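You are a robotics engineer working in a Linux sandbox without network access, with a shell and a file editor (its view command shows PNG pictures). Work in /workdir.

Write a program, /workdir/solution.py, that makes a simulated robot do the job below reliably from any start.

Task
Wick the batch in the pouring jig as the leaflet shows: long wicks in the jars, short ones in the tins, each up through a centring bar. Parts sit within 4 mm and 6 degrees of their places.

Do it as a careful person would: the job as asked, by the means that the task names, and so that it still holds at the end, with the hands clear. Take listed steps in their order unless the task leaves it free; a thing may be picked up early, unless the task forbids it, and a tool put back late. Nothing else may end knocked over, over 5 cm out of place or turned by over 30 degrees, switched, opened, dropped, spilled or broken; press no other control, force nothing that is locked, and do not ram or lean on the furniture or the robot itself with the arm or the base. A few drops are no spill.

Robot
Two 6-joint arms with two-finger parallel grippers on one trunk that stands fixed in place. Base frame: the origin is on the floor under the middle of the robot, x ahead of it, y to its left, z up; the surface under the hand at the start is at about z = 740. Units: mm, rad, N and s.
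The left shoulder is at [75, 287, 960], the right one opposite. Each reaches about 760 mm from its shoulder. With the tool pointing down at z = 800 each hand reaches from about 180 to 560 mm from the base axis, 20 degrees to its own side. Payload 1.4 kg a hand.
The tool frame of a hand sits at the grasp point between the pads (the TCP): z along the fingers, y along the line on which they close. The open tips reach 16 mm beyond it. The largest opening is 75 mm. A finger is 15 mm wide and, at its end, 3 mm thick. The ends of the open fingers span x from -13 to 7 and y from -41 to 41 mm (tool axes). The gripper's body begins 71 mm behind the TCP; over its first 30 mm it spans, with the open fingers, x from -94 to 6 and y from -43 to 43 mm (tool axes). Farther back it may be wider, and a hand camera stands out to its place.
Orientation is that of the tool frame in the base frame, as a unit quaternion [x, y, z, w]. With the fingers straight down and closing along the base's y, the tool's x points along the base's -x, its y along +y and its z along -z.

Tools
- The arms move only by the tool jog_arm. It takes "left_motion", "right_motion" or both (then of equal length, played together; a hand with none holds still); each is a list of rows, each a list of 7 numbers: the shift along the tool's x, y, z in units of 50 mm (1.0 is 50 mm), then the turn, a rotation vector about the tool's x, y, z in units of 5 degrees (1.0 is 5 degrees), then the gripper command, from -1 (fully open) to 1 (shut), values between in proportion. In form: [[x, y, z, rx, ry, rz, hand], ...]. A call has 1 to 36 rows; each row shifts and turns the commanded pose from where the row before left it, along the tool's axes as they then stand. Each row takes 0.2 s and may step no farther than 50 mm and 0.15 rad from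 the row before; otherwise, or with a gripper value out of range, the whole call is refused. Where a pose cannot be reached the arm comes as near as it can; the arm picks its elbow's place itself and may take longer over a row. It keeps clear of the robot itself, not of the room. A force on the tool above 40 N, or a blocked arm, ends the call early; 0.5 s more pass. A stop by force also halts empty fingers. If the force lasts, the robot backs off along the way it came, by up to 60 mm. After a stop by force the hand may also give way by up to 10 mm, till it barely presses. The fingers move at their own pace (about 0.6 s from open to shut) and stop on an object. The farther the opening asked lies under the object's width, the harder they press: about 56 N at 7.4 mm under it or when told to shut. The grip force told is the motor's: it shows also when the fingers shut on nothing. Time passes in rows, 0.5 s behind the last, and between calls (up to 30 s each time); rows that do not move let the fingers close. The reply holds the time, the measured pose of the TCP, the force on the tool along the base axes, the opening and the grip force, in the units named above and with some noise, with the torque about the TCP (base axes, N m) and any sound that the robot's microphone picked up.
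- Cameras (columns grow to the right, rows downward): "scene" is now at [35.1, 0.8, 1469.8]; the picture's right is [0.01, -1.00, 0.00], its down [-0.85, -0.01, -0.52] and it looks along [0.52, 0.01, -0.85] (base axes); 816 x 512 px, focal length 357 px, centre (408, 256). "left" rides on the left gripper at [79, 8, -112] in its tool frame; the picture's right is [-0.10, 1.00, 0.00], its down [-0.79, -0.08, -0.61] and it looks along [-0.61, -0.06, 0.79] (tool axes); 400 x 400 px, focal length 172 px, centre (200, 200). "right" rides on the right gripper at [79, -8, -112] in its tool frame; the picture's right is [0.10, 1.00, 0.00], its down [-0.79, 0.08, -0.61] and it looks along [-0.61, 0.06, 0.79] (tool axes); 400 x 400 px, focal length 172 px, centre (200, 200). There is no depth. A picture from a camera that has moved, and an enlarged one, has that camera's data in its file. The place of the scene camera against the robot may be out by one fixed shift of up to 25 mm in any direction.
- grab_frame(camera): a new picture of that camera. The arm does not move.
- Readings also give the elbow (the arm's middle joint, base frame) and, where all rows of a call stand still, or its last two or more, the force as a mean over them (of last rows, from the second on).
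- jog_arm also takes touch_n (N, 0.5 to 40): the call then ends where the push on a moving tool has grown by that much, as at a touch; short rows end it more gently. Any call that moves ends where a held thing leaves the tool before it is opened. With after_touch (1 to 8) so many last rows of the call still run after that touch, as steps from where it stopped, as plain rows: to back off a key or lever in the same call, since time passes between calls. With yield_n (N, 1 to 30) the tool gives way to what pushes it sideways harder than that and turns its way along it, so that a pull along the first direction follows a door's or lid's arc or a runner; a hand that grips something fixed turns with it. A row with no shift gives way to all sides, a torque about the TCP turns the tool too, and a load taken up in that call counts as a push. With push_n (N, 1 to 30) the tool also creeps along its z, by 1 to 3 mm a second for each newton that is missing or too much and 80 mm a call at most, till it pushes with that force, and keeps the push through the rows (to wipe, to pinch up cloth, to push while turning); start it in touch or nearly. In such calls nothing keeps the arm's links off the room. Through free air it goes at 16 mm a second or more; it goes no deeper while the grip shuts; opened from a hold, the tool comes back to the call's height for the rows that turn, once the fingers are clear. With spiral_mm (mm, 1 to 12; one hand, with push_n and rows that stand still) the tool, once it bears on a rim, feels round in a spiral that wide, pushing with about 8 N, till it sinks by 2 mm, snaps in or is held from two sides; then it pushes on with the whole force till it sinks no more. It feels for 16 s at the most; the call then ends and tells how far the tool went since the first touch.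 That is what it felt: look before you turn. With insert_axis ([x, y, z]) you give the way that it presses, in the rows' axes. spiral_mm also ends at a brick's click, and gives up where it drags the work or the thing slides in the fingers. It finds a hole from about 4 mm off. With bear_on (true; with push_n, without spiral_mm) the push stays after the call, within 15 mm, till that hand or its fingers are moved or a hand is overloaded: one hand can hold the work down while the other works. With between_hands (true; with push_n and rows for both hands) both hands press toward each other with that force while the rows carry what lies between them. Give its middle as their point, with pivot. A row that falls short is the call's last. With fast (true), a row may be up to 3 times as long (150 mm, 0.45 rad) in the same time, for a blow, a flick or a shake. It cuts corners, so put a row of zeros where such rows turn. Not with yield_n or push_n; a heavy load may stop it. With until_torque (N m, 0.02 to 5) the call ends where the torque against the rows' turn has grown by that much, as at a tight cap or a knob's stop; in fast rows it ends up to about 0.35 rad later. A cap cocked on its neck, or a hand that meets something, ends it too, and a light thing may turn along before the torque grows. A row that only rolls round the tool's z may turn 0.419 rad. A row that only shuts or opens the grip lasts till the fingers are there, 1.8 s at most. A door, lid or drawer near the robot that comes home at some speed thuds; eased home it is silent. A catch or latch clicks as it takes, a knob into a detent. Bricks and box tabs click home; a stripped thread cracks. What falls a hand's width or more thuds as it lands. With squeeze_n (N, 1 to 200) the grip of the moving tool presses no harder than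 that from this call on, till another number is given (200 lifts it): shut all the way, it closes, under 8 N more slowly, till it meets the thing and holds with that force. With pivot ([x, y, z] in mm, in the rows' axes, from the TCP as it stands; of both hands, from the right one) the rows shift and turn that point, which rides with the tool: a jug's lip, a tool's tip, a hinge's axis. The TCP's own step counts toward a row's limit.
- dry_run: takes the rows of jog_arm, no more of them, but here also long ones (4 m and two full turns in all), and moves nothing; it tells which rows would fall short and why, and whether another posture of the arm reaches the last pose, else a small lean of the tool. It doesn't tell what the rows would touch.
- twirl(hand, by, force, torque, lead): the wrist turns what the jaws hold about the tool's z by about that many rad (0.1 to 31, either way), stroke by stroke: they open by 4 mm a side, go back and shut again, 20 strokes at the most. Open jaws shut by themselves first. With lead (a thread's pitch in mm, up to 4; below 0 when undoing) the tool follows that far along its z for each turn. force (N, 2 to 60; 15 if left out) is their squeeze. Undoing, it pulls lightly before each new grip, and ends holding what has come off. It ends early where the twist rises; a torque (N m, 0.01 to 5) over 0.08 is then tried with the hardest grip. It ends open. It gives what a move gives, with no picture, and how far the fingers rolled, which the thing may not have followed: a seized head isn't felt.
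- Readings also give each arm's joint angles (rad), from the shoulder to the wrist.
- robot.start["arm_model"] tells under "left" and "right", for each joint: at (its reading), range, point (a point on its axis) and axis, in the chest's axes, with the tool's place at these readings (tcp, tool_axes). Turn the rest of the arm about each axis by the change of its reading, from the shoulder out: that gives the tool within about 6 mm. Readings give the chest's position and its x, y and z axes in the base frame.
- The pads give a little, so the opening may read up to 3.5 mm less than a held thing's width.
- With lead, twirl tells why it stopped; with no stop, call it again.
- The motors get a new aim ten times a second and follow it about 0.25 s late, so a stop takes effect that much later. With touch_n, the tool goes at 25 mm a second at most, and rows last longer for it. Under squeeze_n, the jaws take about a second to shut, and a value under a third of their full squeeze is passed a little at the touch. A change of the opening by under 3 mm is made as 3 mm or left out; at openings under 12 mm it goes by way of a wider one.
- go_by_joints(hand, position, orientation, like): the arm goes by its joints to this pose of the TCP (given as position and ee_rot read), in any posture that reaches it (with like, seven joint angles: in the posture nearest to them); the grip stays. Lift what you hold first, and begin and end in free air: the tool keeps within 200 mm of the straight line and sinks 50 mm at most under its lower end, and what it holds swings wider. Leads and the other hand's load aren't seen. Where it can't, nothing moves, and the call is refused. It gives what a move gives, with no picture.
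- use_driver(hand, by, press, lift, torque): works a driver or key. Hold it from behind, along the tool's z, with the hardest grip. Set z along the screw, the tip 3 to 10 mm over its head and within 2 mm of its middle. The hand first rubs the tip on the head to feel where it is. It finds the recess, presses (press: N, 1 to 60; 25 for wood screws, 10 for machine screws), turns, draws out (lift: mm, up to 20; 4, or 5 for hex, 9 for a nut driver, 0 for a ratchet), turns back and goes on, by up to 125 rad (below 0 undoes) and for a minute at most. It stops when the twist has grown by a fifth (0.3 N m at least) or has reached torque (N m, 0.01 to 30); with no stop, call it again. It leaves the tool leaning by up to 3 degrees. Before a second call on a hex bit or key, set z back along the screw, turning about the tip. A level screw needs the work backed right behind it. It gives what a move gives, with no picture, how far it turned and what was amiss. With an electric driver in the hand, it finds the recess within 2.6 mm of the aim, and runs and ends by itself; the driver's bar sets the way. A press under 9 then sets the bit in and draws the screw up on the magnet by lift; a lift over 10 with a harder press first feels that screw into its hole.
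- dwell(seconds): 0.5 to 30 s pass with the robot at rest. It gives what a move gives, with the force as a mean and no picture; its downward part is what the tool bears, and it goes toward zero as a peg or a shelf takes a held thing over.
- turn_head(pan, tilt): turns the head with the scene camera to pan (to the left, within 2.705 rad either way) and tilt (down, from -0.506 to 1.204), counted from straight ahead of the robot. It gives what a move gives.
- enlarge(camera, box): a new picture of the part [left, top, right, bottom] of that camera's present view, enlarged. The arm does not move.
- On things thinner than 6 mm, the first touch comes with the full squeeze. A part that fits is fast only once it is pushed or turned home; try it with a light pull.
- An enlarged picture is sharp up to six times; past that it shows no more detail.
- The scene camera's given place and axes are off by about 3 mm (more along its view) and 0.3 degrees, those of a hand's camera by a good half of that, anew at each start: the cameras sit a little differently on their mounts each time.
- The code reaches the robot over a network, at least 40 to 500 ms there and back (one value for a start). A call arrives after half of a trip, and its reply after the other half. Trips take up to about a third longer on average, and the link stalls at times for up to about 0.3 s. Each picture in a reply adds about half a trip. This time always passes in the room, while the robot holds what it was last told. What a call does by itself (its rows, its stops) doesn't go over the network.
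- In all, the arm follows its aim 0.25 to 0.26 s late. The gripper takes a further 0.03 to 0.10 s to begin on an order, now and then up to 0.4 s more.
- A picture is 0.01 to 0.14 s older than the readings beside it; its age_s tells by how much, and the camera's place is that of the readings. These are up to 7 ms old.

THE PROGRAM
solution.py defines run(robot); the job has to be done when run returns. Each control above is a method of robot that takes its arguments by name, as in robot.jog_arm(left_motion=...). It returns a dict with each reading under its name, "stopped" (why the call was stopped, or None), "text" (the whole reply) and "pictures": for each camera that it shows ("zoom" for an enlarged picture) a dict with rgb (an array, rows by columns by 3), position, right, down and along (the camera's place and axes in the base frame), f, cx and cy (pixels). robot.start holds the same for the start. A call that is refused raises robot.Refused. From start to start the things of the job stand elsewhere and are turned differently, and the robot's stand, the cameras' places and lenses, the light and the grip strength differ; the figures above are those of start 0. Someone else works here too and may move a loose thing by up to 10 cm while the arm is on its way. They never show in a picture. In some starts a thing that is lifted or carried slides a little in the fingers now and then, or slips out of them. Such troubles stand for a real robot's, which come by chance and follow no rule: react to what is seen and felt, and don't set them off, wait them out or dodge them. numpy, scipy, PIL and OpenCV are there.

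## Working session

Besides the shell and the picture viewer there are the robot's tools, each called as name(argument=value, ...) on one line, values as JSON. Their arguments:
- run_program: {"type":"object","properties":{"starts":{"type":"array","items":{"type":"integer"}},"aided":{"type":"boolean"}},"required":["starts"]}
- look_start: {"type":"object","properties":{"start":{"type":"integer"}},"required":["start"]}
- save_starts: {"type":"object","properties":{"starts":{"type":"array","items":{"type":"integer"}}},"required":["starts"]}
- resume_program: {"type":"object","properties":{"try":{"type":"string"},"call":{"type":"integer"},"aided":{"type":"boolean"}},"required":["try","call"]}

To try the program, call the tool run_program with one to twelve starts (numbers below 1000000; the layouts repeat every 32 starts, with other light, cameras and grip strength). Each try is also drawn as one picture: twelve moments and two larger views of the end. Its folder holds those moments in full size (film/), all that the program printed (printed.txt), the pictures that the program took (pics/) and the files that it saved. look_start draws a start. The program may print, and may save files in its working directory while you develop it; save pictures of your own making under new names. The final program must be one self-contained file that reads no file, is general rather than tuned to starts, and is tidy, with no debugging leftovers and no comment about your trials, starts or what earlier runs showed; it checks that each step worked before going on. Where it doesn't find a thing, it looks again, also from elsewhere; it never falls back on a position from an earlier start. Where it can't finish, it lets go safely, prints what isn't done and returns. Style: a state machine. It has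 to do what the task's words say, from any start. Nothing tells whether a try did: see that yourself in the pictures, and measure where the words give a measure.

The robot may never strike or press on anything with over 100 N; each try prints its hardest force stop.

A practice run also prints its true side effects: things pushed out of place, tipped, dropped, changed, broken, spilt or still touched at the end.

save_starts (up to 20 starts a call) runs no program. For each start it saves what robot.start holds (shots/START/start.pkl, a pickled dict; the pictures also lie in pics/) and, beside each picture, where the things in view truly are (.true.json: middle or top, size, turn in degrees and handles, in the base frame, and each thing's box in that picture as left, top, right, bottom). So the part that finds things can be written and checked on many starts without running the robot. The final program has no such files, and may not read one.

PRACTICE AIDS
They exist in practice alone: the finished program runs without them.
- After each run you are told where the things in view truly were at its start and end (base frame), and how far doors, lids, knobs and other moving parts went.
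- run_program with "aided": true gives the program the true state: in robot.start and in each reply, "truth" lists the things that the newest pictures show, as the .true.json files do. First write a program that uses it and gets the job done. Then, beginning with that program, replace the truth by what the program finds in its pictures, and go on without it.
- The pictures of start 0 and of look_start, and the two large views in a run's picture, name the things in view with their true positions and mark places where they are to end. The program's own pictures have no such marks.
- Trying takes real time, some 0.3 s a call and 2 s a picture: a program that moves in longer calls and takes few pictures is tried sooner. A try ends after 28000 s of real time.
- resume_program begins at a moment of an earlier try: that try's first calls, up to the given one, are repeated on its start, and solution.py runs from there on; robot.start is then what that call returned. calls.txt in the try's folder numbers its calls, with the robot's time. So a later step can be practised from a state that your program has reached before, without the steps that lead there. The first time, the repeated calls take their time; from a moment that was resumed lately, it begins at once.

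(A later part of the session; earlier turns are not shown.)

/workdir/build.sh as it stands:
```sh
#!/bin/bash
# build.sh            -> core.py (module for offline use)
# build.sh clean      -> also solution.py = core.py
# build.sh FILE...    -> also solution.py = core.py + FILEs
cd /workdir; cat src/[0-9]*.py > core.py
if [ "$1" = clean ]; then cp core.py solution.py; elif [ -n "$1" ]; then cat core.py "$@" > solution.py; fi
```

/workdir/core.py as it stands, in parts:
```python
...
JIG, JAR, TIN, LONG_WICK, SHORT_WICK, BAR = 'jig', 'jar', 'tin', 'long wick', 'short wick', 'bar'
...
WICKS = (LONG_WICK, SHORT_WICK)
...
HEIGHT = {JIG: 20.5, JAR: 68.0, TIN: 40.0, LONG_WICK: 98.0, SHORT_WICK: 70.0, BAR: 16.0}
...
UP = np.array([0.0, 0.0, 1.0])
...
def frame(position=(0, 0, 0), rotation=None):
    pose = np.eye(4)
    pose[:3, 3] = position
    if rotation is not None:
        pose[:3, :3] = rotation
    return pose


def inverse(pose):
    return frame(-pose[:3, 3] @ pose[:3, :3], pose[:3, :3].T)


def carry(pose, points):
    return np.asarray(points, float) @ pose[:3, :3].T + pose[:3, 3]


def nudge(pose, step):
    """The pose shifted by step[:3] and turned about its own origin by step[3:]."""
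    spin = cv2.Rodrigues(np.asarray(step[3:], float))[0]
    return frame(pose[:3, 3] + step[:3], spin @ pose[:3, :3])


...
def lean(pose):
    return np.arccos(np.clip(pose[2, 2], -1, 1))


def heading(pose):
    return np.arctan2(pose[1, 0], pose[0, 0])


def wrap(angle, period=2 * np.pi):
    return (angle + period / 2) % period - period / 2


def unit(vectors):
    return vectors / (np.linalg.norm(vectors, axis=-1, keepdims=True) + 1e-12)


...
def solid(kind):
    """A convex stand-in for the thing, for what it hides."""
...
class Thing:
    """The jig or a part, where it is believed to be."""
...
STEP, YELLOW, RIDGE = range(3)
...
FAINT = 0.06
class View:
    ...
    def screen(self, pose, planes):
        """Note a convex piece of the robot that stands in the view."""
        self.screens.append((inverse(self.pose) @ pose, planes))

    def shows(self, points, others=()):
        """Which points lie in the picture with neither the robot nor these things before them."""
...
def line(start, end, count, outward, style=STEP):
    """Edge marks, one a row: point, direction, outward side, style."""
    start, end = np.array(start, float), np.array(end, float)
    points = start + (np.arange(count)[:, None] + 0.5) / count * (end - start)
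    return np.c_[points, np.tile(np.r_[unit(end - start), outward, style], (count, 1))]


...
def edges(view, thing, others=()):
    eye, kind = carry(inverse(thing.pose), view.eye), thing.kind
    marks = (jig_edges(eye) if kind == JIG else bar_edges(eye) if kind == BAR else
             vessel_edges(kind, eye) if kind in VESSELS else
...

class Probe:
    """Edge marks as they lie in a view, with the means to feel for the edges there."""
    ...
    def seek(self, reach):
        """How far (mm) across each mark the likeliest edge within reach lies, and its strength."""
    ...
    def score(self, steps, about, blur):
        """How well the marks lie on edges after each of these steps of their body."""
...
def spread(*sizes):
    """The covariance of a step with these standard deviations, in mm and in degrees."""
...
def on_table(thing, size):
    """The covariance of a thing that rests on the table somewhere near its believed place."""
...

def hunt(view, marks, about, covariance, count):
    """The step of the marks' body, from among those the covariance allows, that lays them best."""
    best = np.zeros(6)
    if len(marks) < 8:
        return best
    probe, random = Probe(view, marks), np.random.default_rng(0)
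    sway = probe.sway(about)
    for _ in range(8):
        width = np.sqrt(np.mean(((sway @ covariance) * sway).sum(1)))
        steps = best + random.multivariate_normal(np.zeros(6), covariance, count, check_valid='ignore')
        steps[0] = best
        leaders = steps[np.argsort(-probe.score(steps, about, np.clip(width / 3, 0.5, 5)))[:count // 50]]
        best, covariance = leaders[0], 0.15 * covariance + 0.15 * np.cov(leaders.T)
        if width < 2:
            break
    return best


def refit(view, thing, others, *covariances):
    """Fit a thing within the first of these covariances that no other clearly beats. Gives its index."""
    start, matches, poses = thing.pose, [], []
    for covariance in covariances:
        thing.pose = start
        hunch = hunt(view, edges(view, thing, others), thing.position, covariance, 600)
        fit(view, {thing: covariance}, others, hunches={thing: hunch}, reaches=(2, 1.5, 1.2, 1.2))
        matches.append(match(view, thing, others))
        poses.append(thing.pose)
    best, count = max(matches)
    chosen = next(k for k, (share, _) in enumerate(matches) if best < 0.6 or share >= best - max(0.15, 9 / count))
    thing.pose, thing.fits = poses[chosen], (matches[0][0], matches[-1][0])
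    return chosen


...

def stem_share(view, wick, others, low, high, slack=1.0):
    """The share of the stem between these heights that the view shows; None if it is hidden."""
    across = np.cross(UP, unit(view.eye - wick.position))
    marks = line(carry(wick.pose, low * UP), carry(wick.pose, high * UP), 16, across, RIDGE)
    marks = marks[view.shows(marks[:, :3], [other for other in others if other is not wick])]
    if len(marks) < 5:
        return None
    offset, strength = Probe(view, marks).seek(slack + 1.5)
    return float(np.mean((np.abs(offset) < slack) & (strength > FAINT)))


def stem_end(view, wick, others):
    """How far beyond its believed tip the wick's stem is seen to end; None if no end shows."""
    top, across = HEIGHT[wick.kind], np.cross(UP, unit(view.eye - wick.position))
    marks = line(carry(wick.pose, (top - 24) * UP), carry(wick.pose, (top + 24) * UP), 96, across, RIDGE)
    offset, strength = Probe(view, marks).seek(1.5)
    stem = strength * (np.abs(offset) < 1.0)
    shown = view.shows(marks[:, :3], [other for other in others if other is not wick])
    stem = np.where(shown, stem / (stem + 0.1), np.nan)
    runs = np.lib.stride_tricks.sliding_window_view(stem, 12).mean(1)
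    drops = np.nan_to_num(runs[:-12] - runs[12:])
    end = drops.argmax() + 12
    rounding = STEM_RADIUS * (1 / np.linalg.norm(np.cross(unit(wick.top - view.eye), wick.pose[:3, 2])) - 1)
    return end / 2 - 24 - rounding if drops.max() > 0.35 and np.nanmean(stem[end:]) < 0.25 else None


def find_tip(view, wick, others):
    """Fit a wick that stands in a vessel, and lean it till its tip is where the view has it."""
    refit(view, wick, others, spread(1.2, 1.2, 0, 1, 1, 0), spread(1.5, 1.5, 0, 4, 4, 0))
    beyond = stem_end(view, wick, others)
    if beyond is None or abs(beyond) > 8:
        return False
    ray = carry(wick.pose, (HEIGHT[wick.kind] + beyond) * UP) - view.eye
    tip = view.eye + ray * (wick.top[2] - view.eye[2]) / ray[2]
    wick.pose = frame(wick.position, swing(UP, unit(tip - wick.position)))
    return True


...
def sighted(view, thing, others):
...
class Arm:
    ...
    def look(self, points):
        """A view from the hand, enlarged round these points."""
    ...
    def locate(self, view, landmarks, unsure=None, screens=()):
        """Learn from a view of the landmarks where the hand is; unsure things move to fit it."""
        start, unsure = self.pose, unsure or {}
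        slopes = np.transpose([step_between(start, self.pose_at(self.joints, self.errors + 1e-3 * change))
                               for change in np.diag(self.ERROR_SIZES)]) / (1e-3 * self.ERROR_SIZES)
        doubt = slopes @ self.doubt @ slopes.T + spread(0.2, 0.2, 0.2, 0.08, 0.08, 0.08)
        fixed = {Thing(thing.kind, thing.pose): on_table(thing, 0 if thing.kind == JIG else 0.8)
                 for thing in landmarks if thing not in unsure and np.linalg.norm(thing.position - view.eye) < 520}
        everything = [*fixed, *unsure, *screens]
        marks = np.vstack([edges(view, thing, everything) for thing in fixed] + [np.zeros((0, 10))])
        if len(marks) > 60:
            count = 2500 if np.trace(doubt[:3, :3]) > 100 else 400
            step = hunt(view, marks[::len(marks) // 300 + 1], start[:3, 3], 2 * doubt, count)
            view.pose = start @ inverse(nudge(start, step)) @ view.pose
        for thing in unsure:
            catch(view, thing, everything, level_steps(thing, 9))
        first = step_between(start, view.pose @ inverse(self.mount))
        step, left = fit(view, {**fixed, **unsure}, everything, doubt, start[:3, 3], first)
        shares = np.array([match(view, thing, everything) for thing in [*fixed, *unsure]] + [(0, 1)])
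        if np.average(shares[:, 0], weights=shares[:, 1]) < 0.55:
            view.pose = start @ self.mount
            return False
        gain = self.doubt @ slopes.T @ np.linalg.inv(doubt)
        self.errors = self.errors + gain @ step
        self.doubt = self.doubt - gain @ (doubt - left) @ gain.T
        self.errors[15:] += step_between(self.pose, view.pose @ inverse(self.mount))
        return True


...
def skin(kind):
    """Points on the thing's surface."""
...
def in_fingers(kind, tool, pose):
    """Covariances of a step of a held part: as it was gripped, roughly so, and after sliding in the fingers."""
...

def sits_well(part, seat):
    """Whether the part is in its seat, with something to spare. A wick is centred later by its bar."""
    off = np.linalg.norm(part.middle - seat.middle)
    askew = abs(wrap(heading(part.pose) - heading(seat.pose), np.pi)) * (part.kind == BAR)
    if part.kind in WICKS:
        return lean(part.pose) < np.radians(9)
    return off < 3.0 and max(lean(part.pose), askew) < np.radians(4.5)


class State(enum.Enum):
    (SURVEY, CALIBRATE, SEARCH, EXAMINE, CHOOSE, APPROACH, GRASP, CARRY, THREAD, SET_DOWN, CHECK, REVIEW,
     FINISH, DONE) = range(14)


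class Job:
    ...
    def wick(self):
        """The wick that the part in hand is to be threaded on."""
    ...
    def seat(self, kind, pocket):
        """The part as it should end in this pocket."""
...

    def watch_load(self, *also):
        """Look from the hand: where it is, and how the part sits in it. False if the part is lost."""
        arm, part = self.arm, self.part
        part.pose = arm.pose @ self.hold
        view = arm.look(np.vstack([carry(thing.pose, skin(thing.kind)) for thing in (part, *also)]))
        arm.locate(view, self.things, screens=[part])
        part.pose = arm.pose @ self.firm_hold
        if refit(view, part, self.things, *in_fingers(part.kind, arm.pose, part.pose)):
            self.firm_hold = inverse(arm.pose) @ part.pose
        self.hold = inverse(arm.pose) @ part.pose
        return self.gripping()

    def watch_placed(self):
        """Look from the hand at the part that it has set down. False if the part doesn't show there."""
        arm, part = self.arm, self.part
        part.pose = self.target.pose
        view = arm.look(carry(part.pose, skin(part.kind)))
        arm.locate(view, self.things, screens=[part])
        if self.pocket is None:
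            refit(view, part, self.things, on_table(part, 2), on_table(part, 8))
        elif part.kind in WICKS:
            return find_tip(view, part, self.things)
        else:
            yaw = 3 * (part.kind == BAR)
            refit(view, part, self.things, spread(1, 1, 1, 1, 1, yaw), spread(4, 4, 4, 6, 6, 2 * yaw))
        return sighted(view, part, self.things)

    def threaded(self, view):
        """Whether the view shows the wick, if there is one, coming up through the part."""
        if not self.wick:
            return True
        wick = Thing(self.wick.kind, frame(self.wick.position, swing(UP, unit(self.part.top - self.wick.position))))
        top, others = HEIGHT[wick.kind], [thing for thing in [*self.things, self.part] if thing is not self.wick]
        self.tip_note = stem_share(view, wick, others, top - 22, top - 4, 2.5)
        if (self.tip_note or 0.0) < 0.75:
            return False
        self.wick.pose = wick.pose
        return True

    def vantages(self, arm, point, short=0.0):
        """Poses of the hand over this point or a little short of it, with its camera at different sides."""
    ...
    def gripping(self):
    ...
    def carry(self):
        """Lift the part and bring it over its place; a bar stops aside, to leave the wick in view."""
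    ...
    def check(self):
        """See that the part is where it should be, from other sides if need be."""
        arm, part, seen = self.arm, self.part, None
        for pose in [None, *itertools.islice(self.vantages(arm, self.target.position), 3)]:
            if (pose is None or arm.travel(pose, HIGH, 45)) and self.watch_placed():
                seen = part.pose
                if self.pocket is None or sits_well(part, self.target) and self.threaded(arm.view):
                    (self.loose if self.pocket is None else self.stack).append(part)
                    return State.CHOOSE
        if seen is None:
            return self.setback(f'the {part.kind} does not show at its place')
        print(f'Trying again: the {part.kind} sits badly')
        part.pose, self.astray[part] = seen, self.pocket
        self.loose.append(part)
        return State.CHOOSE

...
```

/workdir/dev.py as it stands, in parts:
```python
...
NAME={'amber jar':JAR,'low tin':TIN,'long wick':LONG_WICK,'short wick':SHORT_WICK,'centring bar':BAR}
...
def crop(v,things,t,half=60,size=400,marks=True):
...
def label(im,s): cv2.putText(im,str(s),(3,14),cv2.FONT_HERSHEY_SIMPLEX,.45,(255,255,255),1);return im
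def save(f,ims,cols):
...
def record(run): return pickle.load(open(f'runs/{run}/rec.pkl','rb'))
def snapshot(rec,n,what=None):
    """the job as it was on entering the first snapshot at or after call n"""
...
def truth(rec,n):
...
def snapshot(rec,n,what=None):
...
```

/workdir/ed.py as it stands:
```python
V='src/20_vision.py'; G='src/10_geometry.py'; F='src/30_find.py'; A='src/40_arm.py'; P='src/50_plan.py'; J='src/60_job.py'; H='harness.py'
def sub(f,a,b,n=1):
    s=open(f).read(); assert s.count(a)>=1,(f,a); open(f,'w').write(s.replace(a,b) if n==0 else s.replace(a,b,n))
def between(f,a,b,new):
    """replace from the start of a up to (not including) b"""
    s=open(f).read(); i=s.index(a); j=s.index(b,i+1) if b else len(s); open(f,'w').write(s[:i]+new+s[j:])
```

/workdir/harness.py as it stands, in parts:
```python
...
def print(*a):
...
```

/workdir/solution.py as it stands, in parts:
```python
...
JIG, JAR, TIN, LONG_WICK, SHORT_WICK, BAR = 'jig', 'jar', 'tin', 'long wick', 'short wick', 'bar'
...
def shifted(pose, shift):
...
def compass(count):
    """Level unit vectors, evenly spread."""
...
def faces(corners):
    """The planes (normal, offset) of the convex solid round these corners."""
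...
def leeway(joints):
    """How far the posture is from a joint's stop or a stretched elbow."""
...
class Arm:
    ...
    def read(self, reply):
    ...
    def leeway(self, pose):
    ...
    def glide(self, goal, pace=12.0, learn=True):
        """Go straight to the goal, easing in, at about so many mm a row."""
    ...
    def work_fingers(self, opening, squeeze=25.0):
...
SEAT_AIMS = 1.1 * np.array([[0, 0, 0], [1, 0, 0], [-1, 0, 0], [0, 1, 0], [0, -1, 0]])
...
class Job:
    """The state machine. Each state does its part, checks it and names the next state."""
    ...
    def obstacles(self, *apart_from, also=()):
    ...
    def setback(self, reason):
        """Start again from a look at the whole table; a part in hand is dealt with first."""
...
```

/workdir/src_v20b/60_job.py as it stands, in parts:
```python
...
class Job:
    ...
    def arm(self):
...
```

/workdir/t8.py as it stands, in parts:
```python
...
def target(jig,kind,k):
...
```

```bash
cd /workdir && export OMP_NUM_THREADS=1 OPENBLAS_NUM_THREADS=1 && python3 - <<'EOF'
from ed import *
between(V,'def hunt(view, marks','def refit(','''def hunt(sights, about, covariance, count):
    """The step of a body, from among those the covariance allows, that best lays its marks in these views."""
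    best, random = np.zeros(6), np.random.default_rng(0)
    probes = [Probe(view, marks) for view, marks in sights if len(marks) >= 8]
    if not probes:
        return best
    sway = np.vstack([probe.sway(about) for probe in probes])
    for _ in range(8):
        width = np.sqrt(np.mean(((sway @ covariance) * sway).sum(1)))
        steps = best + random.multivariate_normal(np.zeros(6), covariance, count, check_valid='ignore')
        steps[0] = best
        scores = sum(probe.score(steps, about, np.clip(width / 3, 0.5, 5)) for probe in probes)
        leaders = steps[np.argsort(-scores)[:count // 50]]
        best, covariance = leaders[0], 0.15 * covariance + 0.15 * np.cov(leaders.T)
        if width < 2:
            break
    return best


''')
sub(V,"hunt(view, edges(view, thing, others), thing.position, covariance, 600)","hunt([(view, edges(view, thing, others))], thing.position, covariance, 600)")
sub(A,"hunt(view, marks[::len(marks) // 300 + 1], start[:3, 3], 2 * doubt, count)","hunt([(view, marks[::len(marks) // 300 + 1])], start[:3, 3], 2 * doubt, count)")
between(F,'def stem_share(','def stem_end(','''def stem_marks(view, wick, others, low, high, count):
    """Marks on what the view should show of the stem between these heights."""
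    across = np.cross(UP, unit(view.eye - wick.position))
    marks = line(carry(wick.pose, low * UP), carry(wick.pose, high * UP), count, across, RIDGE)
    return marks[view.shows(marks[:, :3], [other for other in others if other is not wick])]


def stem_share(view, wick, others, low, high, slack=1.0):
    """The share of the stem between these heights that the view shows; None if it is hidden."""
    marks = stem_marks(view, wick, others, low, high, 16)
    if len(marks) < 5:
        return None
    offset, strength = Probe(view, marks).seek(slack + 1.5)
    return float(np.mean((np.abs(offset) < slack) & (strength > FAINT)))


def find_stem(views, wick, others):
    """Fit a wick in a vessel by its stem, as its foot is too like the floor. False unless two views bear it out."""
    span = 12, HEIGHT[wick.kind] - 3
    for covariance in (spread(4, 4, 0, 6, 6, 0), spread(1, 1, 0, 1.5, 1.5, 0)):
        sights = [(view, stem_marks(view, wick, others, *span, 32)) for view in views]
        wick.pose = nudge(wick.pose, hunt(sights, wick.position, covariance, 3000))
    return sum((stem_share(view, wick, others, *span) or 0.0) > 0.7 for view in views) >= max(len(views) - 1, 2)


''')
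EOF
./build.sh && cat > t59.py <<'EOF'
# two-view wick fits: check views + the later bar-carrying view of the same wick
from dev import *
import re, multiprocessing as mp
def one(d):
    run=os.path.basename(d); rec=record(run); out=[]; V={}
    S=rec[2]
    for i,(n,w,_) in enumerate(S):
        if w=='watch_placed':
            job,R,_=snapshot(rec,n,w)
            if job.part.kind in WICKS and job.pocket is not None:
                p=job.part; p.pose=job.target.pose; v=job.arm.look(carry(p.pose,skin(p.kind))); job.arm.locate(v,job.things,screens=[p])
                if job.pocket in V and n-V[job.pocket][-1][0]>6: V[job.pocket]=[]
                V.setdefault(job.pocket,[]).append((n,v,job.things,job.target,truth(rec,n+2),job.jig))
        if w=='watch_load' and i+1<len(S) and S[i+1][1]=='watch_load' and False: pass
        if w=='thread':
            job,R,_=snapshot(rec,n,w)
            if job.pocket in V:
                job,R,_=snapshot(rec,n-2,'watch_load'); job.watch_load(job.target); v=job.arm.view
                v.screen(job.part.pose,solid(BAR)-[0,0,0,1])
                L=V.pop(job.pocket); views=[l[1] for l in L]+[v]; n0,_,things,target,T,jig=L[0]
                j=jig.position; M=frame([385+50*round((j[0]-385)/50),20+50*round((j[1]-20)/50),740])@inverse(jig.pose)
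                for sub in ([views[:k] for k in range(2,len(views)+1)]):
                    az=[np.arctan2(*(x.eye-target.position)[1::-1]) for x in sub]
                    w_=Thing(target.kind,target.pose); t0=time.time(); r=find_stem(sub,w_,things); dt=time.time()-t0
                    c=carry(M,w_.middle); t=min([t for t in T if NAME.get(t['name'])==w_.kind] or [dict(centre=c*0,tilt=-1)],key=lambda t:np.linalg.norm(c-t['centre']))
                    sh=[stem_share(x,w_,things,12,HEIGHT[w_.kind]-3) for x in sub]
                    out.append((run,n0+2,w_.kind,len(sub),np.degrees(wrap(np.array(az[1:])-az[0])).round(),r,np.array([-1 if s is None else s for s in sh]),round(np.degrees(lean(w_.pose)),1),t['tilt'],(w_.position-target.position)[:2],(t['centre']-c)[:2],round(dt,2)))
    return out
if __name__=='__main__':
    D=sorted(sum((glob.glob(a) for a in sys.argv[1:]),[]))
    A=sum(mp.Pool(2).map(one,D,1),[]); pickle.dump(A,open('t59.pkl','wb')); print(len(A))
    for a in A:
        if len(D)<4 or not a[5] or a[7]>3 or a[8]>1 or np.hypot(*a[9])>2.5: print(*a)
    G=[a for a in A if a[8]<=1 and np.abs(np.sin(np.radians(a[4]))).max()>0.5]
    print(len(G),'lean',np.percentile([a[7] for a in G],[50,90,97,100]),'foot',np.percentile([np.hypot(*a[9]) for a in G],[50,90,97,100]),'min share',np.percentile([a[6].min() for a in G],[0,3,10,50]))
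EOF
time python3 t59.py runs/022_start58 runs/022_start32 runs/021_start93
```

```text
23
021_start93 235 short wick 2 [72.] True [0.94 0.94] 0.5 0 [-0.04 -0.85] [-0.11  0.15] 0.17
021_start93 235 short wick 3 [ 72. 141.] True [0.94 0.88 1.  ] 0.6 0 [ 0.61 -0.79] [-0.24 -0.21] 0.25
021_start93 235 short wick 4 [  72.  141. -138.] True [0.94 0.88 1.   1.  ] 0.1 0 [ 0.07 -0.9 ] [-0.07 -0.15] 0.33
021_start93 235 short wick 5 [  72.  141. -138.  156.] True [0.94 0.94 1.   1.   0.94] 0.7 0 [ 0.41 -0.77] [ 0.   -0.13] 0.4
021_start93 288 short wick 2 [18.] True [1.   0.88] 7.9 0 [ 2.95 -2.35] [ 0.45 -0.57] 0.17
021_start93 463 long wick 2 [-49.] True [1.   0.94] 0.7 0 [-1.05  0.56] [-0.47  0.11] 0.17
021_start93 322 long wick 2 [58.] True [1. 1.] 1.0 0 [0.54 0.01] [-0.38 -0.14] 0.19
021_start93 420 long wick 2 [-170.] True [1. 1.] 1.3 0 [ 2.46 -0.17] [-1.38 -0.13] 0.17
022_start32 299 short wick 2 [-58.] True [1. 1.] 0.2 0 [1.56 0.2 ] [-0.5  -0.32] 0.18
022_start32 373 short wick 2 [61.] True [1. 1.] 0.2 0 [-0.72  0.03] [-0.29  0.11] 0.18
022_start32 447 long wick 2 [139.] True [1. 1.] 0.9 0 [0.47 0.93] [-0.99 -0.35] 0.15
022_start32 409 long wick 2 [-106.] True [1. 1.] 1.6 0 [0.09 1.01] [-0.06 -0.65] 0.15
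022_start32 485 long wick 2 [59.] True [1. 1.] 0.5 0 [-0.03 -0.66] [ 0.31 -0.07] 0.14
022_start58 254 short wick 2 [140.] True [0.94 1.  ] 0.4 0 [1.26 0.05] [-0.03 -0.11] 0.17
022_start58 288 short wick 2 [77.] False [0.23 1.  ] 21.1 12 [ 5.3  12.12] [ -3.33 -23.58] 0.15
022_start58 288 short wick 3 [ 77. 148.] True [1.   0.69 0.75] 12.1 12 [-4.16 -4.  ] [-1.6   0.45] 0.24
022_start58 288 short wick 4 [  77.  148. -134.] True [0.94 0.75 0.75 1.  ] 12.5 12 [-5.38 -4.34] [-0.31  0.37] 0.32
022_start58 288 short wick 5 [  77.  148. -134.  170.] True [1.   0.81 0.75 1.   0.94] 12.0 12 [-5.26 -4.01] [-0.45  0.47] 0.39
022_start58 441 long wick 2 [-1.] True [1. 1.] 8.0 0 [13.28  3.57] [-6.9  -2.16] 0.16
022_start58 333 long wick 2 [68.] True [1.   0.94] 0.2 0 [0.57 1.19] [-0.42 -0.04] 0.17
022_start58 333 long wick 3 [68.  4.] True [1.   0.88 1.  ] 0.3 0 [0.4  1.05] [-0.59  0.15] 0.25
022_start58 374 long wick 2 [-71.] True [1.   0.94] 0.2 0 [-1.28 -0.57] [-0.8   0.46] 0.17
022_start58 374 long wick 3 [-71. -30.] True [1.   0.94 1.  ] 0.6 0 [-1.15 -0.14] [-0.7   0.67] 0.24
16 lean [0.5  0.95 1.33 1.6 ] foot [1.03 1.36 1.49 1.57] min share [0.88 0.88 0.88 0.94]
real	0m11.705s
user	0m17.140s
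sys	0m0.898s
```

```bash
cd /workdir && export OMP_NUM_THREADS=1 OPENBLAS_NUM_THREADS=1 && time python3 t59.py 'runs/02*' | cut -c1-170
```

```text
multiprocessing.pool.RemoteTraceback: 
"""
Traceback (most recent call last):
  File "/workdir/t59.py", line 5, in one
    run=os.path.basename(d); rec=record(run); out=[]; V={}
                                 ~~~~~~^^^^^
  File "/workdir/dev.py", line 51, in record
    def record(run): return pickle.load(open(f'runs/{run}/rec.pkl','rb'))
                                        ~~~~^^^^^^^^^^^^^^^^^^^^^^^^^^^^
FileNotFoundError: [Errno 2] No such file or directory: 'runs/021_start95/rec.pkl'
"""

The above exception was the direct cause of the following exception:

Traceback (most recent call last):
  File "/workdir/t59.py", line 31, in <module>
    A=sum(mp.Pool(2).map(one,D,1),[]); pickle.dump(A,open('t59.pkl','wb')); print(len(A))
          ~~~~~~~~~~~~~~^^^^^^^^^
FileNotFoundError: [Errno 2] No such file or directory: 'runs/021_start95/rec.pkl'

real	1m17.911s
user	2m27.318s
sys	0m3.401s
```

```bash
cd /workdir && export OMP_NUM_THREADS=1 OPENBLAS_NUM_THREADS=1 && sed -i "s|D=sorted(sum((glob.glob(a) for a in sys.argv\[1:\]),\[\]))|D=[d for d in sorted(sum((glob.glob(a) for a in sys.argv[1:]),[])) if os.path.exists(d+'/rec.pkl')]|" t59.py && sed -i "s|if len(D)<4 or not a\[5\] or a\[7\]>3 or a\[8\]>1 or np.hypot(\*a\[9\])>2.5: print|if len(D)<4 or np.abs(np.sin(np.radians(a[4]))).max()>0.45 and (not a[5] or a[7]>3 or a[8]>1 or np.hypot(*a[9])>2.5): print|" t59.py && time python3 t59.py 'runs/02*' | cut -c1-170
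```

```text
189
020_start71 424 long wick 2 [-39.] True [1. 1.] 1.5 0 [-2.58 -0.76] [0.51 0.08] 0.17
020_start72 322 long wick 2 [139.] True [1. 1.] 2.0 0 [2.7  2.09] [-1.43  0.04] 0.18
020_start75 435 long wick 2 [88.] False [1.   0.56] 5.3 0 [ 3.22 -7.04] [-1.58  2.81] 0.17
020_start90 300 short wick 2 [75.] False [0.94 0.69] 10.8 9 [-4.05 -0.12] [-1.17 -0.97] 0.17
020_start90 300 short wick 3 [ 75. 145.] True [1.   0.69 0.75] 12.8 9 [-4.95 -0.77] [-1.42 -0.61] 0.25
020_start90 300 short wick 4 [ 75. 145. 167.] True [1.   0.75 0.75 0.94] 13.7 9 [-5.85 -0.46] [-1.19 -0.63] 0.33
020_start90 342 long wick 2 [29.] True [1. 1.] 1.0 0 [-2.73  1.09] [ 0.2  -0.45] 0.17
021_start81 377 long wick 2 [145.] True [1. 1.] 2.7 0 [-0.36  2.87] [-15.03  15.17] 0.17
021_start86 255 short wick 2 [140.] True [0.88 0.81] 3.9 0 [3.58 3.36] [-1.65 -1.  ] 0.17
021_start86 288 short wick 2 [146.] False [1.   0.38] 12.6 0 [-2.53 -3.03] [-4.51 -0.9 ] 0.18
021_start91 350 long wick 2 [-32.] True [0.94 0.94] 4.0 0 [4.67 0.78] [-1.29 -0.3 ] 0.17
021_start91 390 long wick 2 [-48.] True [1. 1.] 0.8 0 [0.76 2.71] [-1.31 -0.18] 0.16
022_start49 495 long wick 2 [-48.] True [0.75 1.  ] 8.9 0 [4.04 5.34] [98.78 62.79] 0.15
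022_start52 399 long wick 2 [-27.] True [1. 1.] 3.5 0 [4.72 3.05] [-1.38 -1.22] 0.16
022_start58 288 short wick 2 [77.] False [0.23 1.  ] 21.1 12 [ 5.3  12.12] [ -3.33 -23.58] 0.16
022_start58 288 short wick 3 [ 77. 148.] True [1.   0.69 0.75] 12.1 12 [-4.16 -4.  ] [-1.6   0.45] 0.26
022_start58 288 short wick 4 [  77.  148. -134.] True [0.94 0.75 0.75 1.  ] 12.5 12 [-5.38 -4.34] [-0.31  0.37] 0.34
022_start58 288 short wick 5 [  77.  148. -134.  170.] True [1.   0.81 0.75 1.   0.94] 12.0 12 [-5.26 -4.01] [-0.45  0.47] 0.44
142 lean [ 0.6   1.59  3.69 12.6 ] foot [1.02 1.87 3.82 7.74] min share [0.38 0.81 0.88 0.94]
real	1m20.125s
user	2m31.718s
sys	0m2.648s
```

```bash
cd /workdir && export OMP_NUM_THREADS=1 OPENBLAS_NUM_THREADS=1 && cat > t60.py <<'EOF'
from dev import *
import multiprocessing as mp
np.set_printoptions(precision=0,suppress=True,linewidth=200)
def one(d):
    run=os.path.basename(d); rec=record(run); out=[]
    for n,w,_ in rec[2]:
        if w=='check':
            job,R,_=snapshot(rec,n,w)
            if job.part.kind in WICKS and job.pocket is not None:
                arm=job.arm; T=job.target.position
                E=[(p@arm.mount)[:2,3]-T[:2] for p in [arm.pose,*job.vantages(arm,T)]]
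                out.append((run,n,job.part.kind,round(np.degrees(job.put.style.tilt)),[(int(np.hypot(*e)),int(np.degrees(wrap(np.arctan2(*e[::-1])-np.arctan2(*E[0][::-1]))))) for e in E]))
    return out
if __name__=='__main__':
    D=[d for d in sorted(sum((glob.glob(a) for a in sys.argv[1:]),[])) if os.path.exists(d+'/rec.pkl')]
    A=sum(mp.Pool(2).map(one,D,1),[]); print(len(A))
    for a in A:
        if len(a[4])<4 or min(e[0] for e in a[4][:2])<45: print(*a)
EOF
python3 t60.py 'runs/02*'
```

```text
165
020_start72 394 long wick -12 [(52, 0), (128, -75), (115, -144)]
020_start81 487 long wick -12 [(53, 0), (128, -67), (116, -137)]
021_start12 493 long wick -12 [(53, 0), (129, -73), (116, -143)]
021_start73 586 long wick -12 [(49, 0), (114, -74), (114, -144)]
021_start74 392 long wick -12 [(53, 0), (118, 65), (118, 135)]
021_start86 360 long wick -12 [(51, 0), (117, 65), (117, 135)]
021_start94 352 long wick -12 [(51, 0), (117, -74), (117, -144)]
022_start41 403 long wick 0 [(81, 0), (120, -70), (120, -140)]
022_start49 493 long wick -12 [(53, 0), (121, -64), (121, -134)]
022_start52 285 short wick -12 [(55, 0), (120, 76), (120, 146)]
```

```bash
cd /workdir && export OMP_NUM_THREADS=1 OPENBLAS_NUM_THREADS=1 && cat > t61.py <<'EOF'
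from dev import *
ims=[]
for a in sys.argv[1:]:
    run,n=a.split(':'); n=int(n); rec=record(run)
    job,R,_=snapshot(rec,n-2,'watch_placed'); p=job.part; p.pose=job.target.pose; v=job.arm.look(carry(p.pose,skin(p.kind))); job.arm.locate(v,job.things,screens=[p]); pk=job.pocket; things=job.things
    for m,w,_ in rec[2]:
        if m>n and w=='thread' and snapshot(rec,m,w)[0].pocket==pk: break
    j2,R,_=snapshot(rec,m-2,'watch_load'); j2.watch_load(j2.target); v2=j2.arm.view; v2.screen(j2.part.pose,solid(BAR)-[0,0,0,1])
    find_stem([v,v2],p,things)
    for x in (v,v2): ims+=[crop(x,things+[p],p,70,400,marks=False),label(crop(x,things+[p],p,70,400),a)]
save('v/m.png',ims,4)
EOF
python3 t61.py 022_start49:495 020_start75:435 021_start86:288
```

```text
(no output)
```

View /workdir/v/m.png

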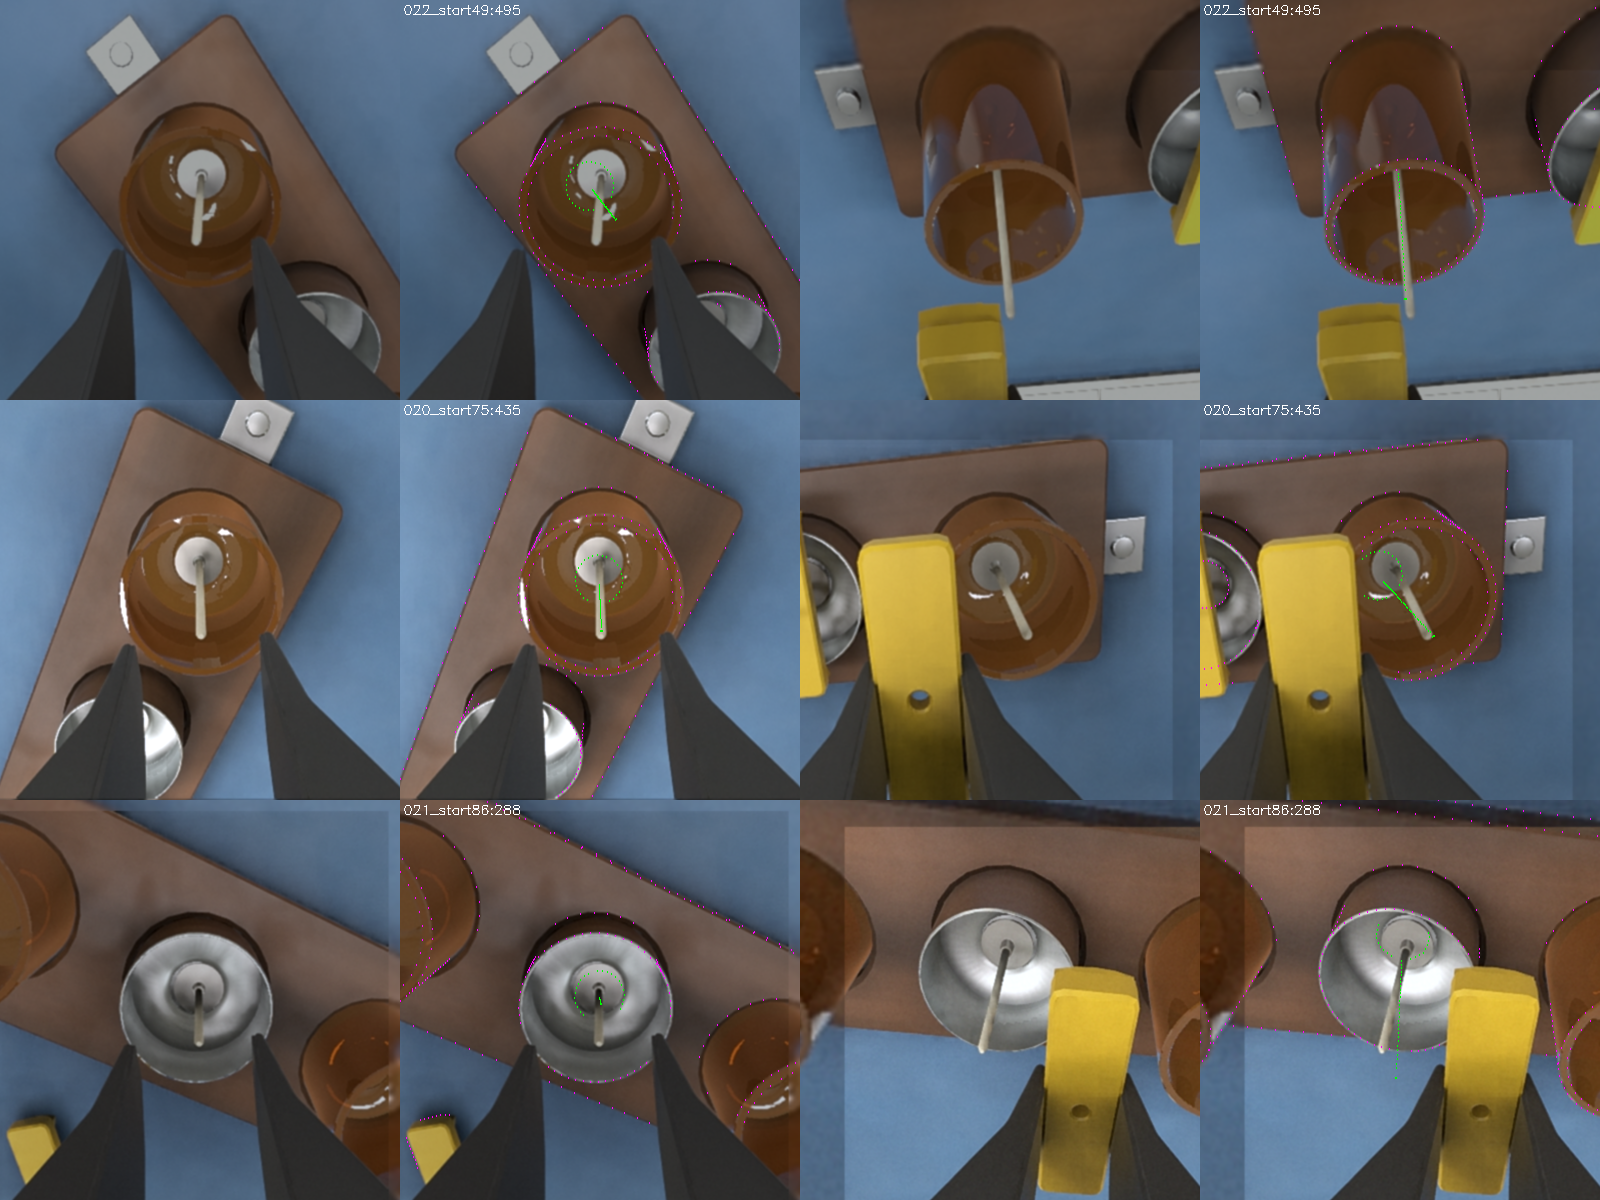

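```bash
cd /workdir && export OMP_NUM_THREADS=1 OPENBLAS_NUM_THREADS=1 && python3 - <<'EOF'
from ed import *
between(F,'def stem_marks(','def stem_end(','''def stem_share(view, wick, others, low, high, slack=1.0):
    """The share of the stem between these heights that the view shows; None if it is hidden."""
    across = np.cross(UP, unit(view.eye - wick.position))
    marks = line(carry(wick.pose, low * UP), carry(wick.pose, high * UP), 16, across, RIDGE)
    marks = marks[view.shows(marks[:, :3], [other for other in others if other is not wick])]
    if len(marks) < 5:
        return None
    offset, strength = Probe(view, marks).seek(slack + 1.5)
    return float(np.mean((np.abs(offset) < slack) & (strength > FAINT)))


def pin_down(views, wick, others):
    """Fit a wick in a vessel to several views, as one mistakes the floor's recess for its foot. True if two agree."""
    for covariance in (spread(4, 4, 0, 6, 6, 0), spread(1, 1, 0, 1.5, 1.5, 0)):
        sights = [(view, edges(view, wick, others)) for view in views]
        wick.pose = nudge(wick.pose, hunt(sights, wick.position, covariance, 3000))
    shares = [stem_share(view, wick, others, 12, HEIGHT[wick.kind] - 3) or 0.0 for view in views]
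    return sum(share > 0.65 for share in shares) >= max(len(views) - 1, 2)


''')
EOF
./build.sh; sed -i 's/find_stem/pin_down/' t59.py t61.py; time python3 t59.py 'runs/02*' | cut -c1-170
```

```text
189
020_start90 300 short wick 2 [75.] True [1.   0.69] 12.1 9 [-4.1 -1.1] [-1.76 -0.59] 0.2
020_start90 300 short wick 3 [ 75. 145.] True [0.88 0.75 0.75] 10.7 9 [-3.95 -0.74] [-1.13 -0.51] 0.29
020_start90 300 short wick 4 [ 75. 145. 167.] True [0.94 0.75 0.75 1.  ] 10.8 9 [-3.76 -0.9 ] [-1.34 -0.55] 0.37
022_start58 288 short wick 2 [77.] False [0.62 0.75] 13.2 12 [-4.9  -4.41] [ 2.59 -2.24] 0.22
022_start58 288 short wick 3 [ 77. 148.] True [1.   0.81 0.94] 12.3 12 [-4.41 -3.92] [-1.6  0.5] 0.31
022_start58 288 short wick 4 [  77.  148. -134.] True [1.   0.81 0.81 0.94] 12.7 12 [-4.82 -3.98] [-1.2   0.23] 0.41
022_start58 288 short wick 5 [  77.  148. -134.  170.] True [1.   0.81 0.81 0.94 0.88] 12.4 12 [-4.61 -3.93] [-1.13  0.1 ] 0.51
142 lean [0.5  0.89 1.89 2.6 ] foot [0.84 1.44 1.75 2.14] min share [0.69 0.81 0.88 0.94]
real	1m23.640s
user	2m38.064s
sys	0m2.766s
```

```bash
cd /workdir && export OMP_NUM_THREADS=1 OPENBLAS_NUM_THREADS=1 && python3 - <<'EOF'
from ed import *
between(J,'def sits_well(','class State(','''def sits_well(part, seat):
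    """Whether the part is in its seat, with something to spare."""
    askew = abs(wrap(heading(part.pose) - heading(seat.pose), np.pi)) * (part.kind == BAR)
    return np.linalg.norm(part.middle - seat.middle) < 3.0 and max(lean(part.pose), askew) < np.radians(4.5)


''')
between(J,'    def watch_load(self','    def threaded(','''    def watch_load(self, *also):
        """Look from the hand: where it is, and how the part sits in it. False if the part is lost."""
        arm, part = self.arm, self.part
        part.pose = arm.pose @ self.hold
        view = arm.look(np.vstack([carry(thing.pose, skin(thing.kind)) for thing in (part, *also)]))
        arm.locate(view, self.things, screens=[part])
        near_recess = part.kind in WICKS and self.stack and np.linalg.norm(part.middle - self.target.middle) < 20
        if not near_recess:
            part.pose = arm.pose @ self.firm_hold
            if refit(view, part, self.things, *in_fingers(part.kind, arm.pose, part.pose)):
                self.firm_hold = inverse(arm.pose) @ part.pose
            self.hold = inverse(arm.pose) @ part.pose
        return self.gripping()

    def watch_placed(self, views):
        """Look from the hand at the part that it has set down, and add to the views. False if it doesn't show."""
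        arm, part = self.arm, self.part
        part.pose = self.target.pose
        view = arm.look(carry(part.pose, skin(part.kind)))
        arm.locate(view, self.things, screens=[part])
        views.append(view)
        if self.pocket is None:
            refit(view, part, self.things, on_table(part, 2), on_table(part, 8))
        elif part.kind in WICKS:
            return len(views) > 1 and pin_down(views, part, self.things)
        else:
            yaw = 3 * (part.kind == BAR)
            refit(view, part, self.things, spread(1, 1, 1, 1, 1, yaw), spread(4, 4, 4, 6, 6, 2 * yaw))
        return sighted(view, part, self.things)

''')
sub(J,"arm, part, seen = self.arm, self.part, None\n","arm, part, views, seen = self.arm, self.part, [], None\n")
sub(J,"and self.watch_placed():","and self.watch_placed(views):")
sub(F,'''"""Fit a wick that stands in a vessel, and lean it till its tip is where the view has it."""''','''"""Fit a wick that stands in a vessel anew, and lean it till its tip is where the view has it."""''')
EOF
./build.sh harness.py; grep -n "left the tool" -B12 -A25 runs/0*/log.txt | grep -i "toppled\|SURVEY\|left the tool" | cut -c1-200 | head -30; cat t49.py | head -40
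```

```text
runs/015_start12/log.txt:52:>>> #150 STOPPED stopped in row 6 (right hand): the held thing left the tool; the commanded pose is now the measured one
runs/015_start12/log.txt:53:>>> #150 TEXT ['stopped in row 6 (right hand): the held thing left the tool; the commanded pose is now the measured one']
runs/015_start12/log.txt-55-#160 SURVEY {'jar': 1, 'bar': 5, 'short wick': 2, 'long wick': 3} [1, 1, 0, 1, 0]
runs/015_start12/log.txt-69-#195 SURVEY {'bar': 5, 'short wick': 2, 'long wick': 3} [1, 1, 1, 1, 0]
runs/015_start12/log.txt-71-#201 SURVEY {'bar': 5, 'short wick': 2, 'long wick': 3} [1, 1, 1, 1, 0]
runs/015_start12/log.txt-73-#207 SURVEY {'bar': 5, 'short wick': 2, 'long wick': 3} [1, 1, 1, 1, 0]
runs/015_start12/log.txt-75-#213 SURVEY {'bar': 5, 'short wick': 2, 'long wick': 3} [1, 1, 1, 1, 0]
runs/015_start12/log.txt-77-#219 SURVEY {'bar': 5, 'short wick': 2, 'long wick': 3} [1, 1, 1, 1, 0]
runs/020_start74/log.txt:64:>>> #179 STOPPED stopped in row 6 (left hand): the held thing left the tool; the commanded pose is now the measured one
runs/020_start74/log.txt:65:TEXT ['stopped in row 6 (left hand): the held thing left the tool; the commanded pose is now the measured one']
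runs/020_start74/log.txt-67-#189 SURVEY {'bar': 5, 'short wick': 2, 'long wick': 3} [1, 1, 1, 1, 0]
runs/021_start12/log.txt:81:>>> #236 STOPPED stopped in row 6 (right hand): the held thing left the tool; the commanded pose is now the measured one
runs/021_start12/log.txt:82:TEXT ['stopped in row 6 (right hand): the held thing left the tool; the commanded pose is now the measured one']
runs/021_start12/log.txt-84-#244 SURVEY {'jar': 1, 'bar': 5, 'short wick': 2, 'long wick': 3} [1, 1, 0, 1, 1]
runs/022_start63/log.txt:69:>>> #197 STOPPED stopped in row 6 (left hand): the held thing left the tool; the commanded pose is now the measured one
runs/022_start63/log.txt:70:TEXT ['stopped in row 6 (left hand): the held thing left the tool; the commanded pose is now the measured one']
runs/022_start63/log.txt-72-#205 SURVEY {'jar': 1, 'bar': 5, 'short wick': 2, 'long wick': 3} [1, 1, 0, 1, 1]
runs/022_start63/log.txt-76-#216 SURVEY {'jar': 1, 'bar': 5, 'short wick': 2, 'long wick': 3} [1, 1, 0, 1, 1]
from dev import *
ims=[]
rec=record('020_start74'); job,v=head(rec,180); job.take_note(find_parts(v,job.things)); t0=time.process_time()
for kind in (JAR,TIN,LONG_WICK,SHORT_WICK):
    F=find_toppled(v,kind,job.things,job.around); print(kind,[(f.middle,np.degrees(f.bearing),sighting(v,f,job.things)) for f in F],time.process_time()-t0)
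    if kind==JAR: jar=F[0]
ims.append(crop(v,[jar],jar,70,400))
for n,w,_ in rec[2]:
    if w=='search' and 185<n<330:
        try: job,v=hand(rec,n)
        except Exception as e: continue
        if v.shows(jar.middle[None])[0] and v.depth(jar.middle)<330:
            F=find_toppled(v,JAR,job.things,job.around); t=Thing(JAR,jar.pose); refit(v,t,job.things,on_table(t,4))
            ways=[lying(JAR,t.middle,t.bearing+f) for f in (0,np.pi)]; tw=max(ways,key=lambda way: way.pose[:3,2]@(v.eye-way.middle))
            a=agreement(v,in_view(v,tw,jar_lip(),job.things)); find_mouth(v,t,job.things)
            print(n,v.sharp(jar.middle[None]),[(f.middle,np.degrees(f.bearing)) for f in F],'facing %.2f lip %.2f'%(unit(v.eye-t.middle)@t.pose[:3,2],a),t.middle,np.degrees(t.bearing),sighting(v,t,job.things))
            ims.append(label(crop(v,[t],t,70,400),n))
save('v/m.png',ims,4)
```

```bash
cd /workdir && cat > inject.py <<'EOF'

# ---------------- development only: staged mishaps, to exercise the recoveries ----------------
class _I: plan = None; rng = None
def _plan(job):
    if _I.plan is None:
        seed = int(abs(job.robot.start['left_position'][0]) * 10 + abs(job.robot.start['right_position'][1]) * 1000)
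        _I.rng = np.random.default_rng(seed); r = _I.rng
        _I.plan = dict(topple={JAR: int(r.integers(3))}, aside={(SHORT_WICK, LONG_WICK)[r.integers(2)]: int(r.integers(2))})
        extra = (None, None, TIN, SHORT_WICK, LONG_WICK)[r.integers(5)]
        if extra: _I.plan['topple'][extra] = int(r.integers(2))
        print('PLAN', _I.plan)
    return _I.plan
def _due(job, what):
    p = _plan(job)[what]; k = job.part.kind
    if k not in p: return False
    p[k] -= 1
    return p[k] == -1
_carry0, _set0 = Job.carry, Job.set_down
def _carry(job):
    if job.tries == 0 and not job.part.toppled and _due(job, 'topple'):
        arm, part = job.arm, job.part; up = shifted(arm.pose, 25 * UP); obs = job.obstacles(); ways = []
        angle = np.radians({JAR: 60, TIN: 80}.get(part.kind, 60)); load = faces(carry(job.hold, skin(part.kind)))
        for axis in compass(12):
            for lift in (0, 25, 50):
                g = nudge(shifted(up, lift * UP), np.r_[0, 0, 0, angle * axis])
                if arm.leeway(g) > 0.05 and arm.leeway(nudge(up, np.r_[0, 0, 0, angle / 2 * axis])) > 0.05:
                    gap = min(obs.gap(nudge(shifted(up, lift * UP), np.r_[0, 0, 0, s * angle * axis]), 75, load) for s in (0.5, 1))
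                    if gap > 4: ways.append((min(gap, 25) - lift / 2 + 5 * _I.rng.random(), lift, g))
        if ways:
            _, lift, g = max(ways, key=lambda w: w[0]); top = shifted(up, lift * UP)
            arm.glide(top, 10); arm.glide(g, 20); arm.work_fingers(job.take.opening); arm.glide(shifted(g, 50 * UP), 20); arm.glide(shifted(top, 50 * UP), 20)
            print('STAGED drop', part.kind, lift)
            return job.setback('staged')
        _I.plan['topple'][part.kind] = 0
    return _carry0(job)
def _set(job):
    global SEAT_AIMS
    if job.pocket is not None and _due(job, 'aside'):
        keep = SEAT_AIMS; SEAT_AIMS = keep + 6.0 * compass(12)[_I.rng.integers(12)]; print('STAGED aside', job.part.kind)
        try: return _set0(job)
        finally: SEAT_AIMS = keep
    return _set0(job)
Job.carry, Job.set_down = _carry, _set
EOF
./build.sh harness.py inject.py && python3 -c "import ast;ast.parse(open('solution.py').read())" && cat t41.py && cp -r src src_v23
```

```text
# smoke test: replay a record through solution.py till the calls part ways
from dev import *
import solution as S
S._say=lambda *a: print(' '.join(map(str,a))[-600:])
S.run(Replay(record(sys.argv[1])))
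```

```bash
cd /workdir && export OMP_NUM_THREADS=1 OPENBLAS_NUM_THREADS=1 && ./build.sh harness.py && timeout 500 python3 t41.py 022_start32 2>&1 | tail -12 | cut -c1-220; ./build.sh harness.py inject.py; timeout 200 python3 t41.py 022_start32 2>&1 | tail -12 | cut -c1-220
```

```text
  File "/workdir/solution.py", line 1156, in look
    picture = self.robot.grab_frame(camera=self.name)['pictures'][self.name]
              ~~~~~~~~~~~~~~~~~~~~~^^^^^^^^^^^^^^^^^^
  File "/workdir/solution.py", line 2028, in call
    try: r = getattr(s._r, name)(**kw)
             ~~~~~~~~~~~~~~~~~~~^^^^^^
  File "/workdir/dev.py", line 45, in call
    nm,k,r=s.log[s.n]; assert nm==name,(s.n,nm,name); s.n+=1
                              ^^^^^^^^
AssertionError: (300, 'go_by_joints', 'grab_frame')

>>> #301 END t=422 real 38 cpu 40
           ~~~~~~~~^^^^^^^^^^^^^^
  File "/workdir/solution.py", line 1063, in jog
    reply = self.robot.jog_arm(**{self.name + '_motion': rows[first:first + 36]}, **options)
  File "/workdir/solution.py", line 2028, in call
    try: r = getattr(s._r, name)(**kw)
             ~~~~~~~~~~~~~~~~~~~^^^^^^
  File "/workdir/dev.py", line 45, in call
    nm,k,r=s.log[s.n]; assert nm==name,(s.n,nm,name); s.n+=1
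                              ^^^^^^^^
AssertionError: (58, 'grab_frame', 'jog_arm')

>>> #59 END t=88 real 10 cpu 11
```

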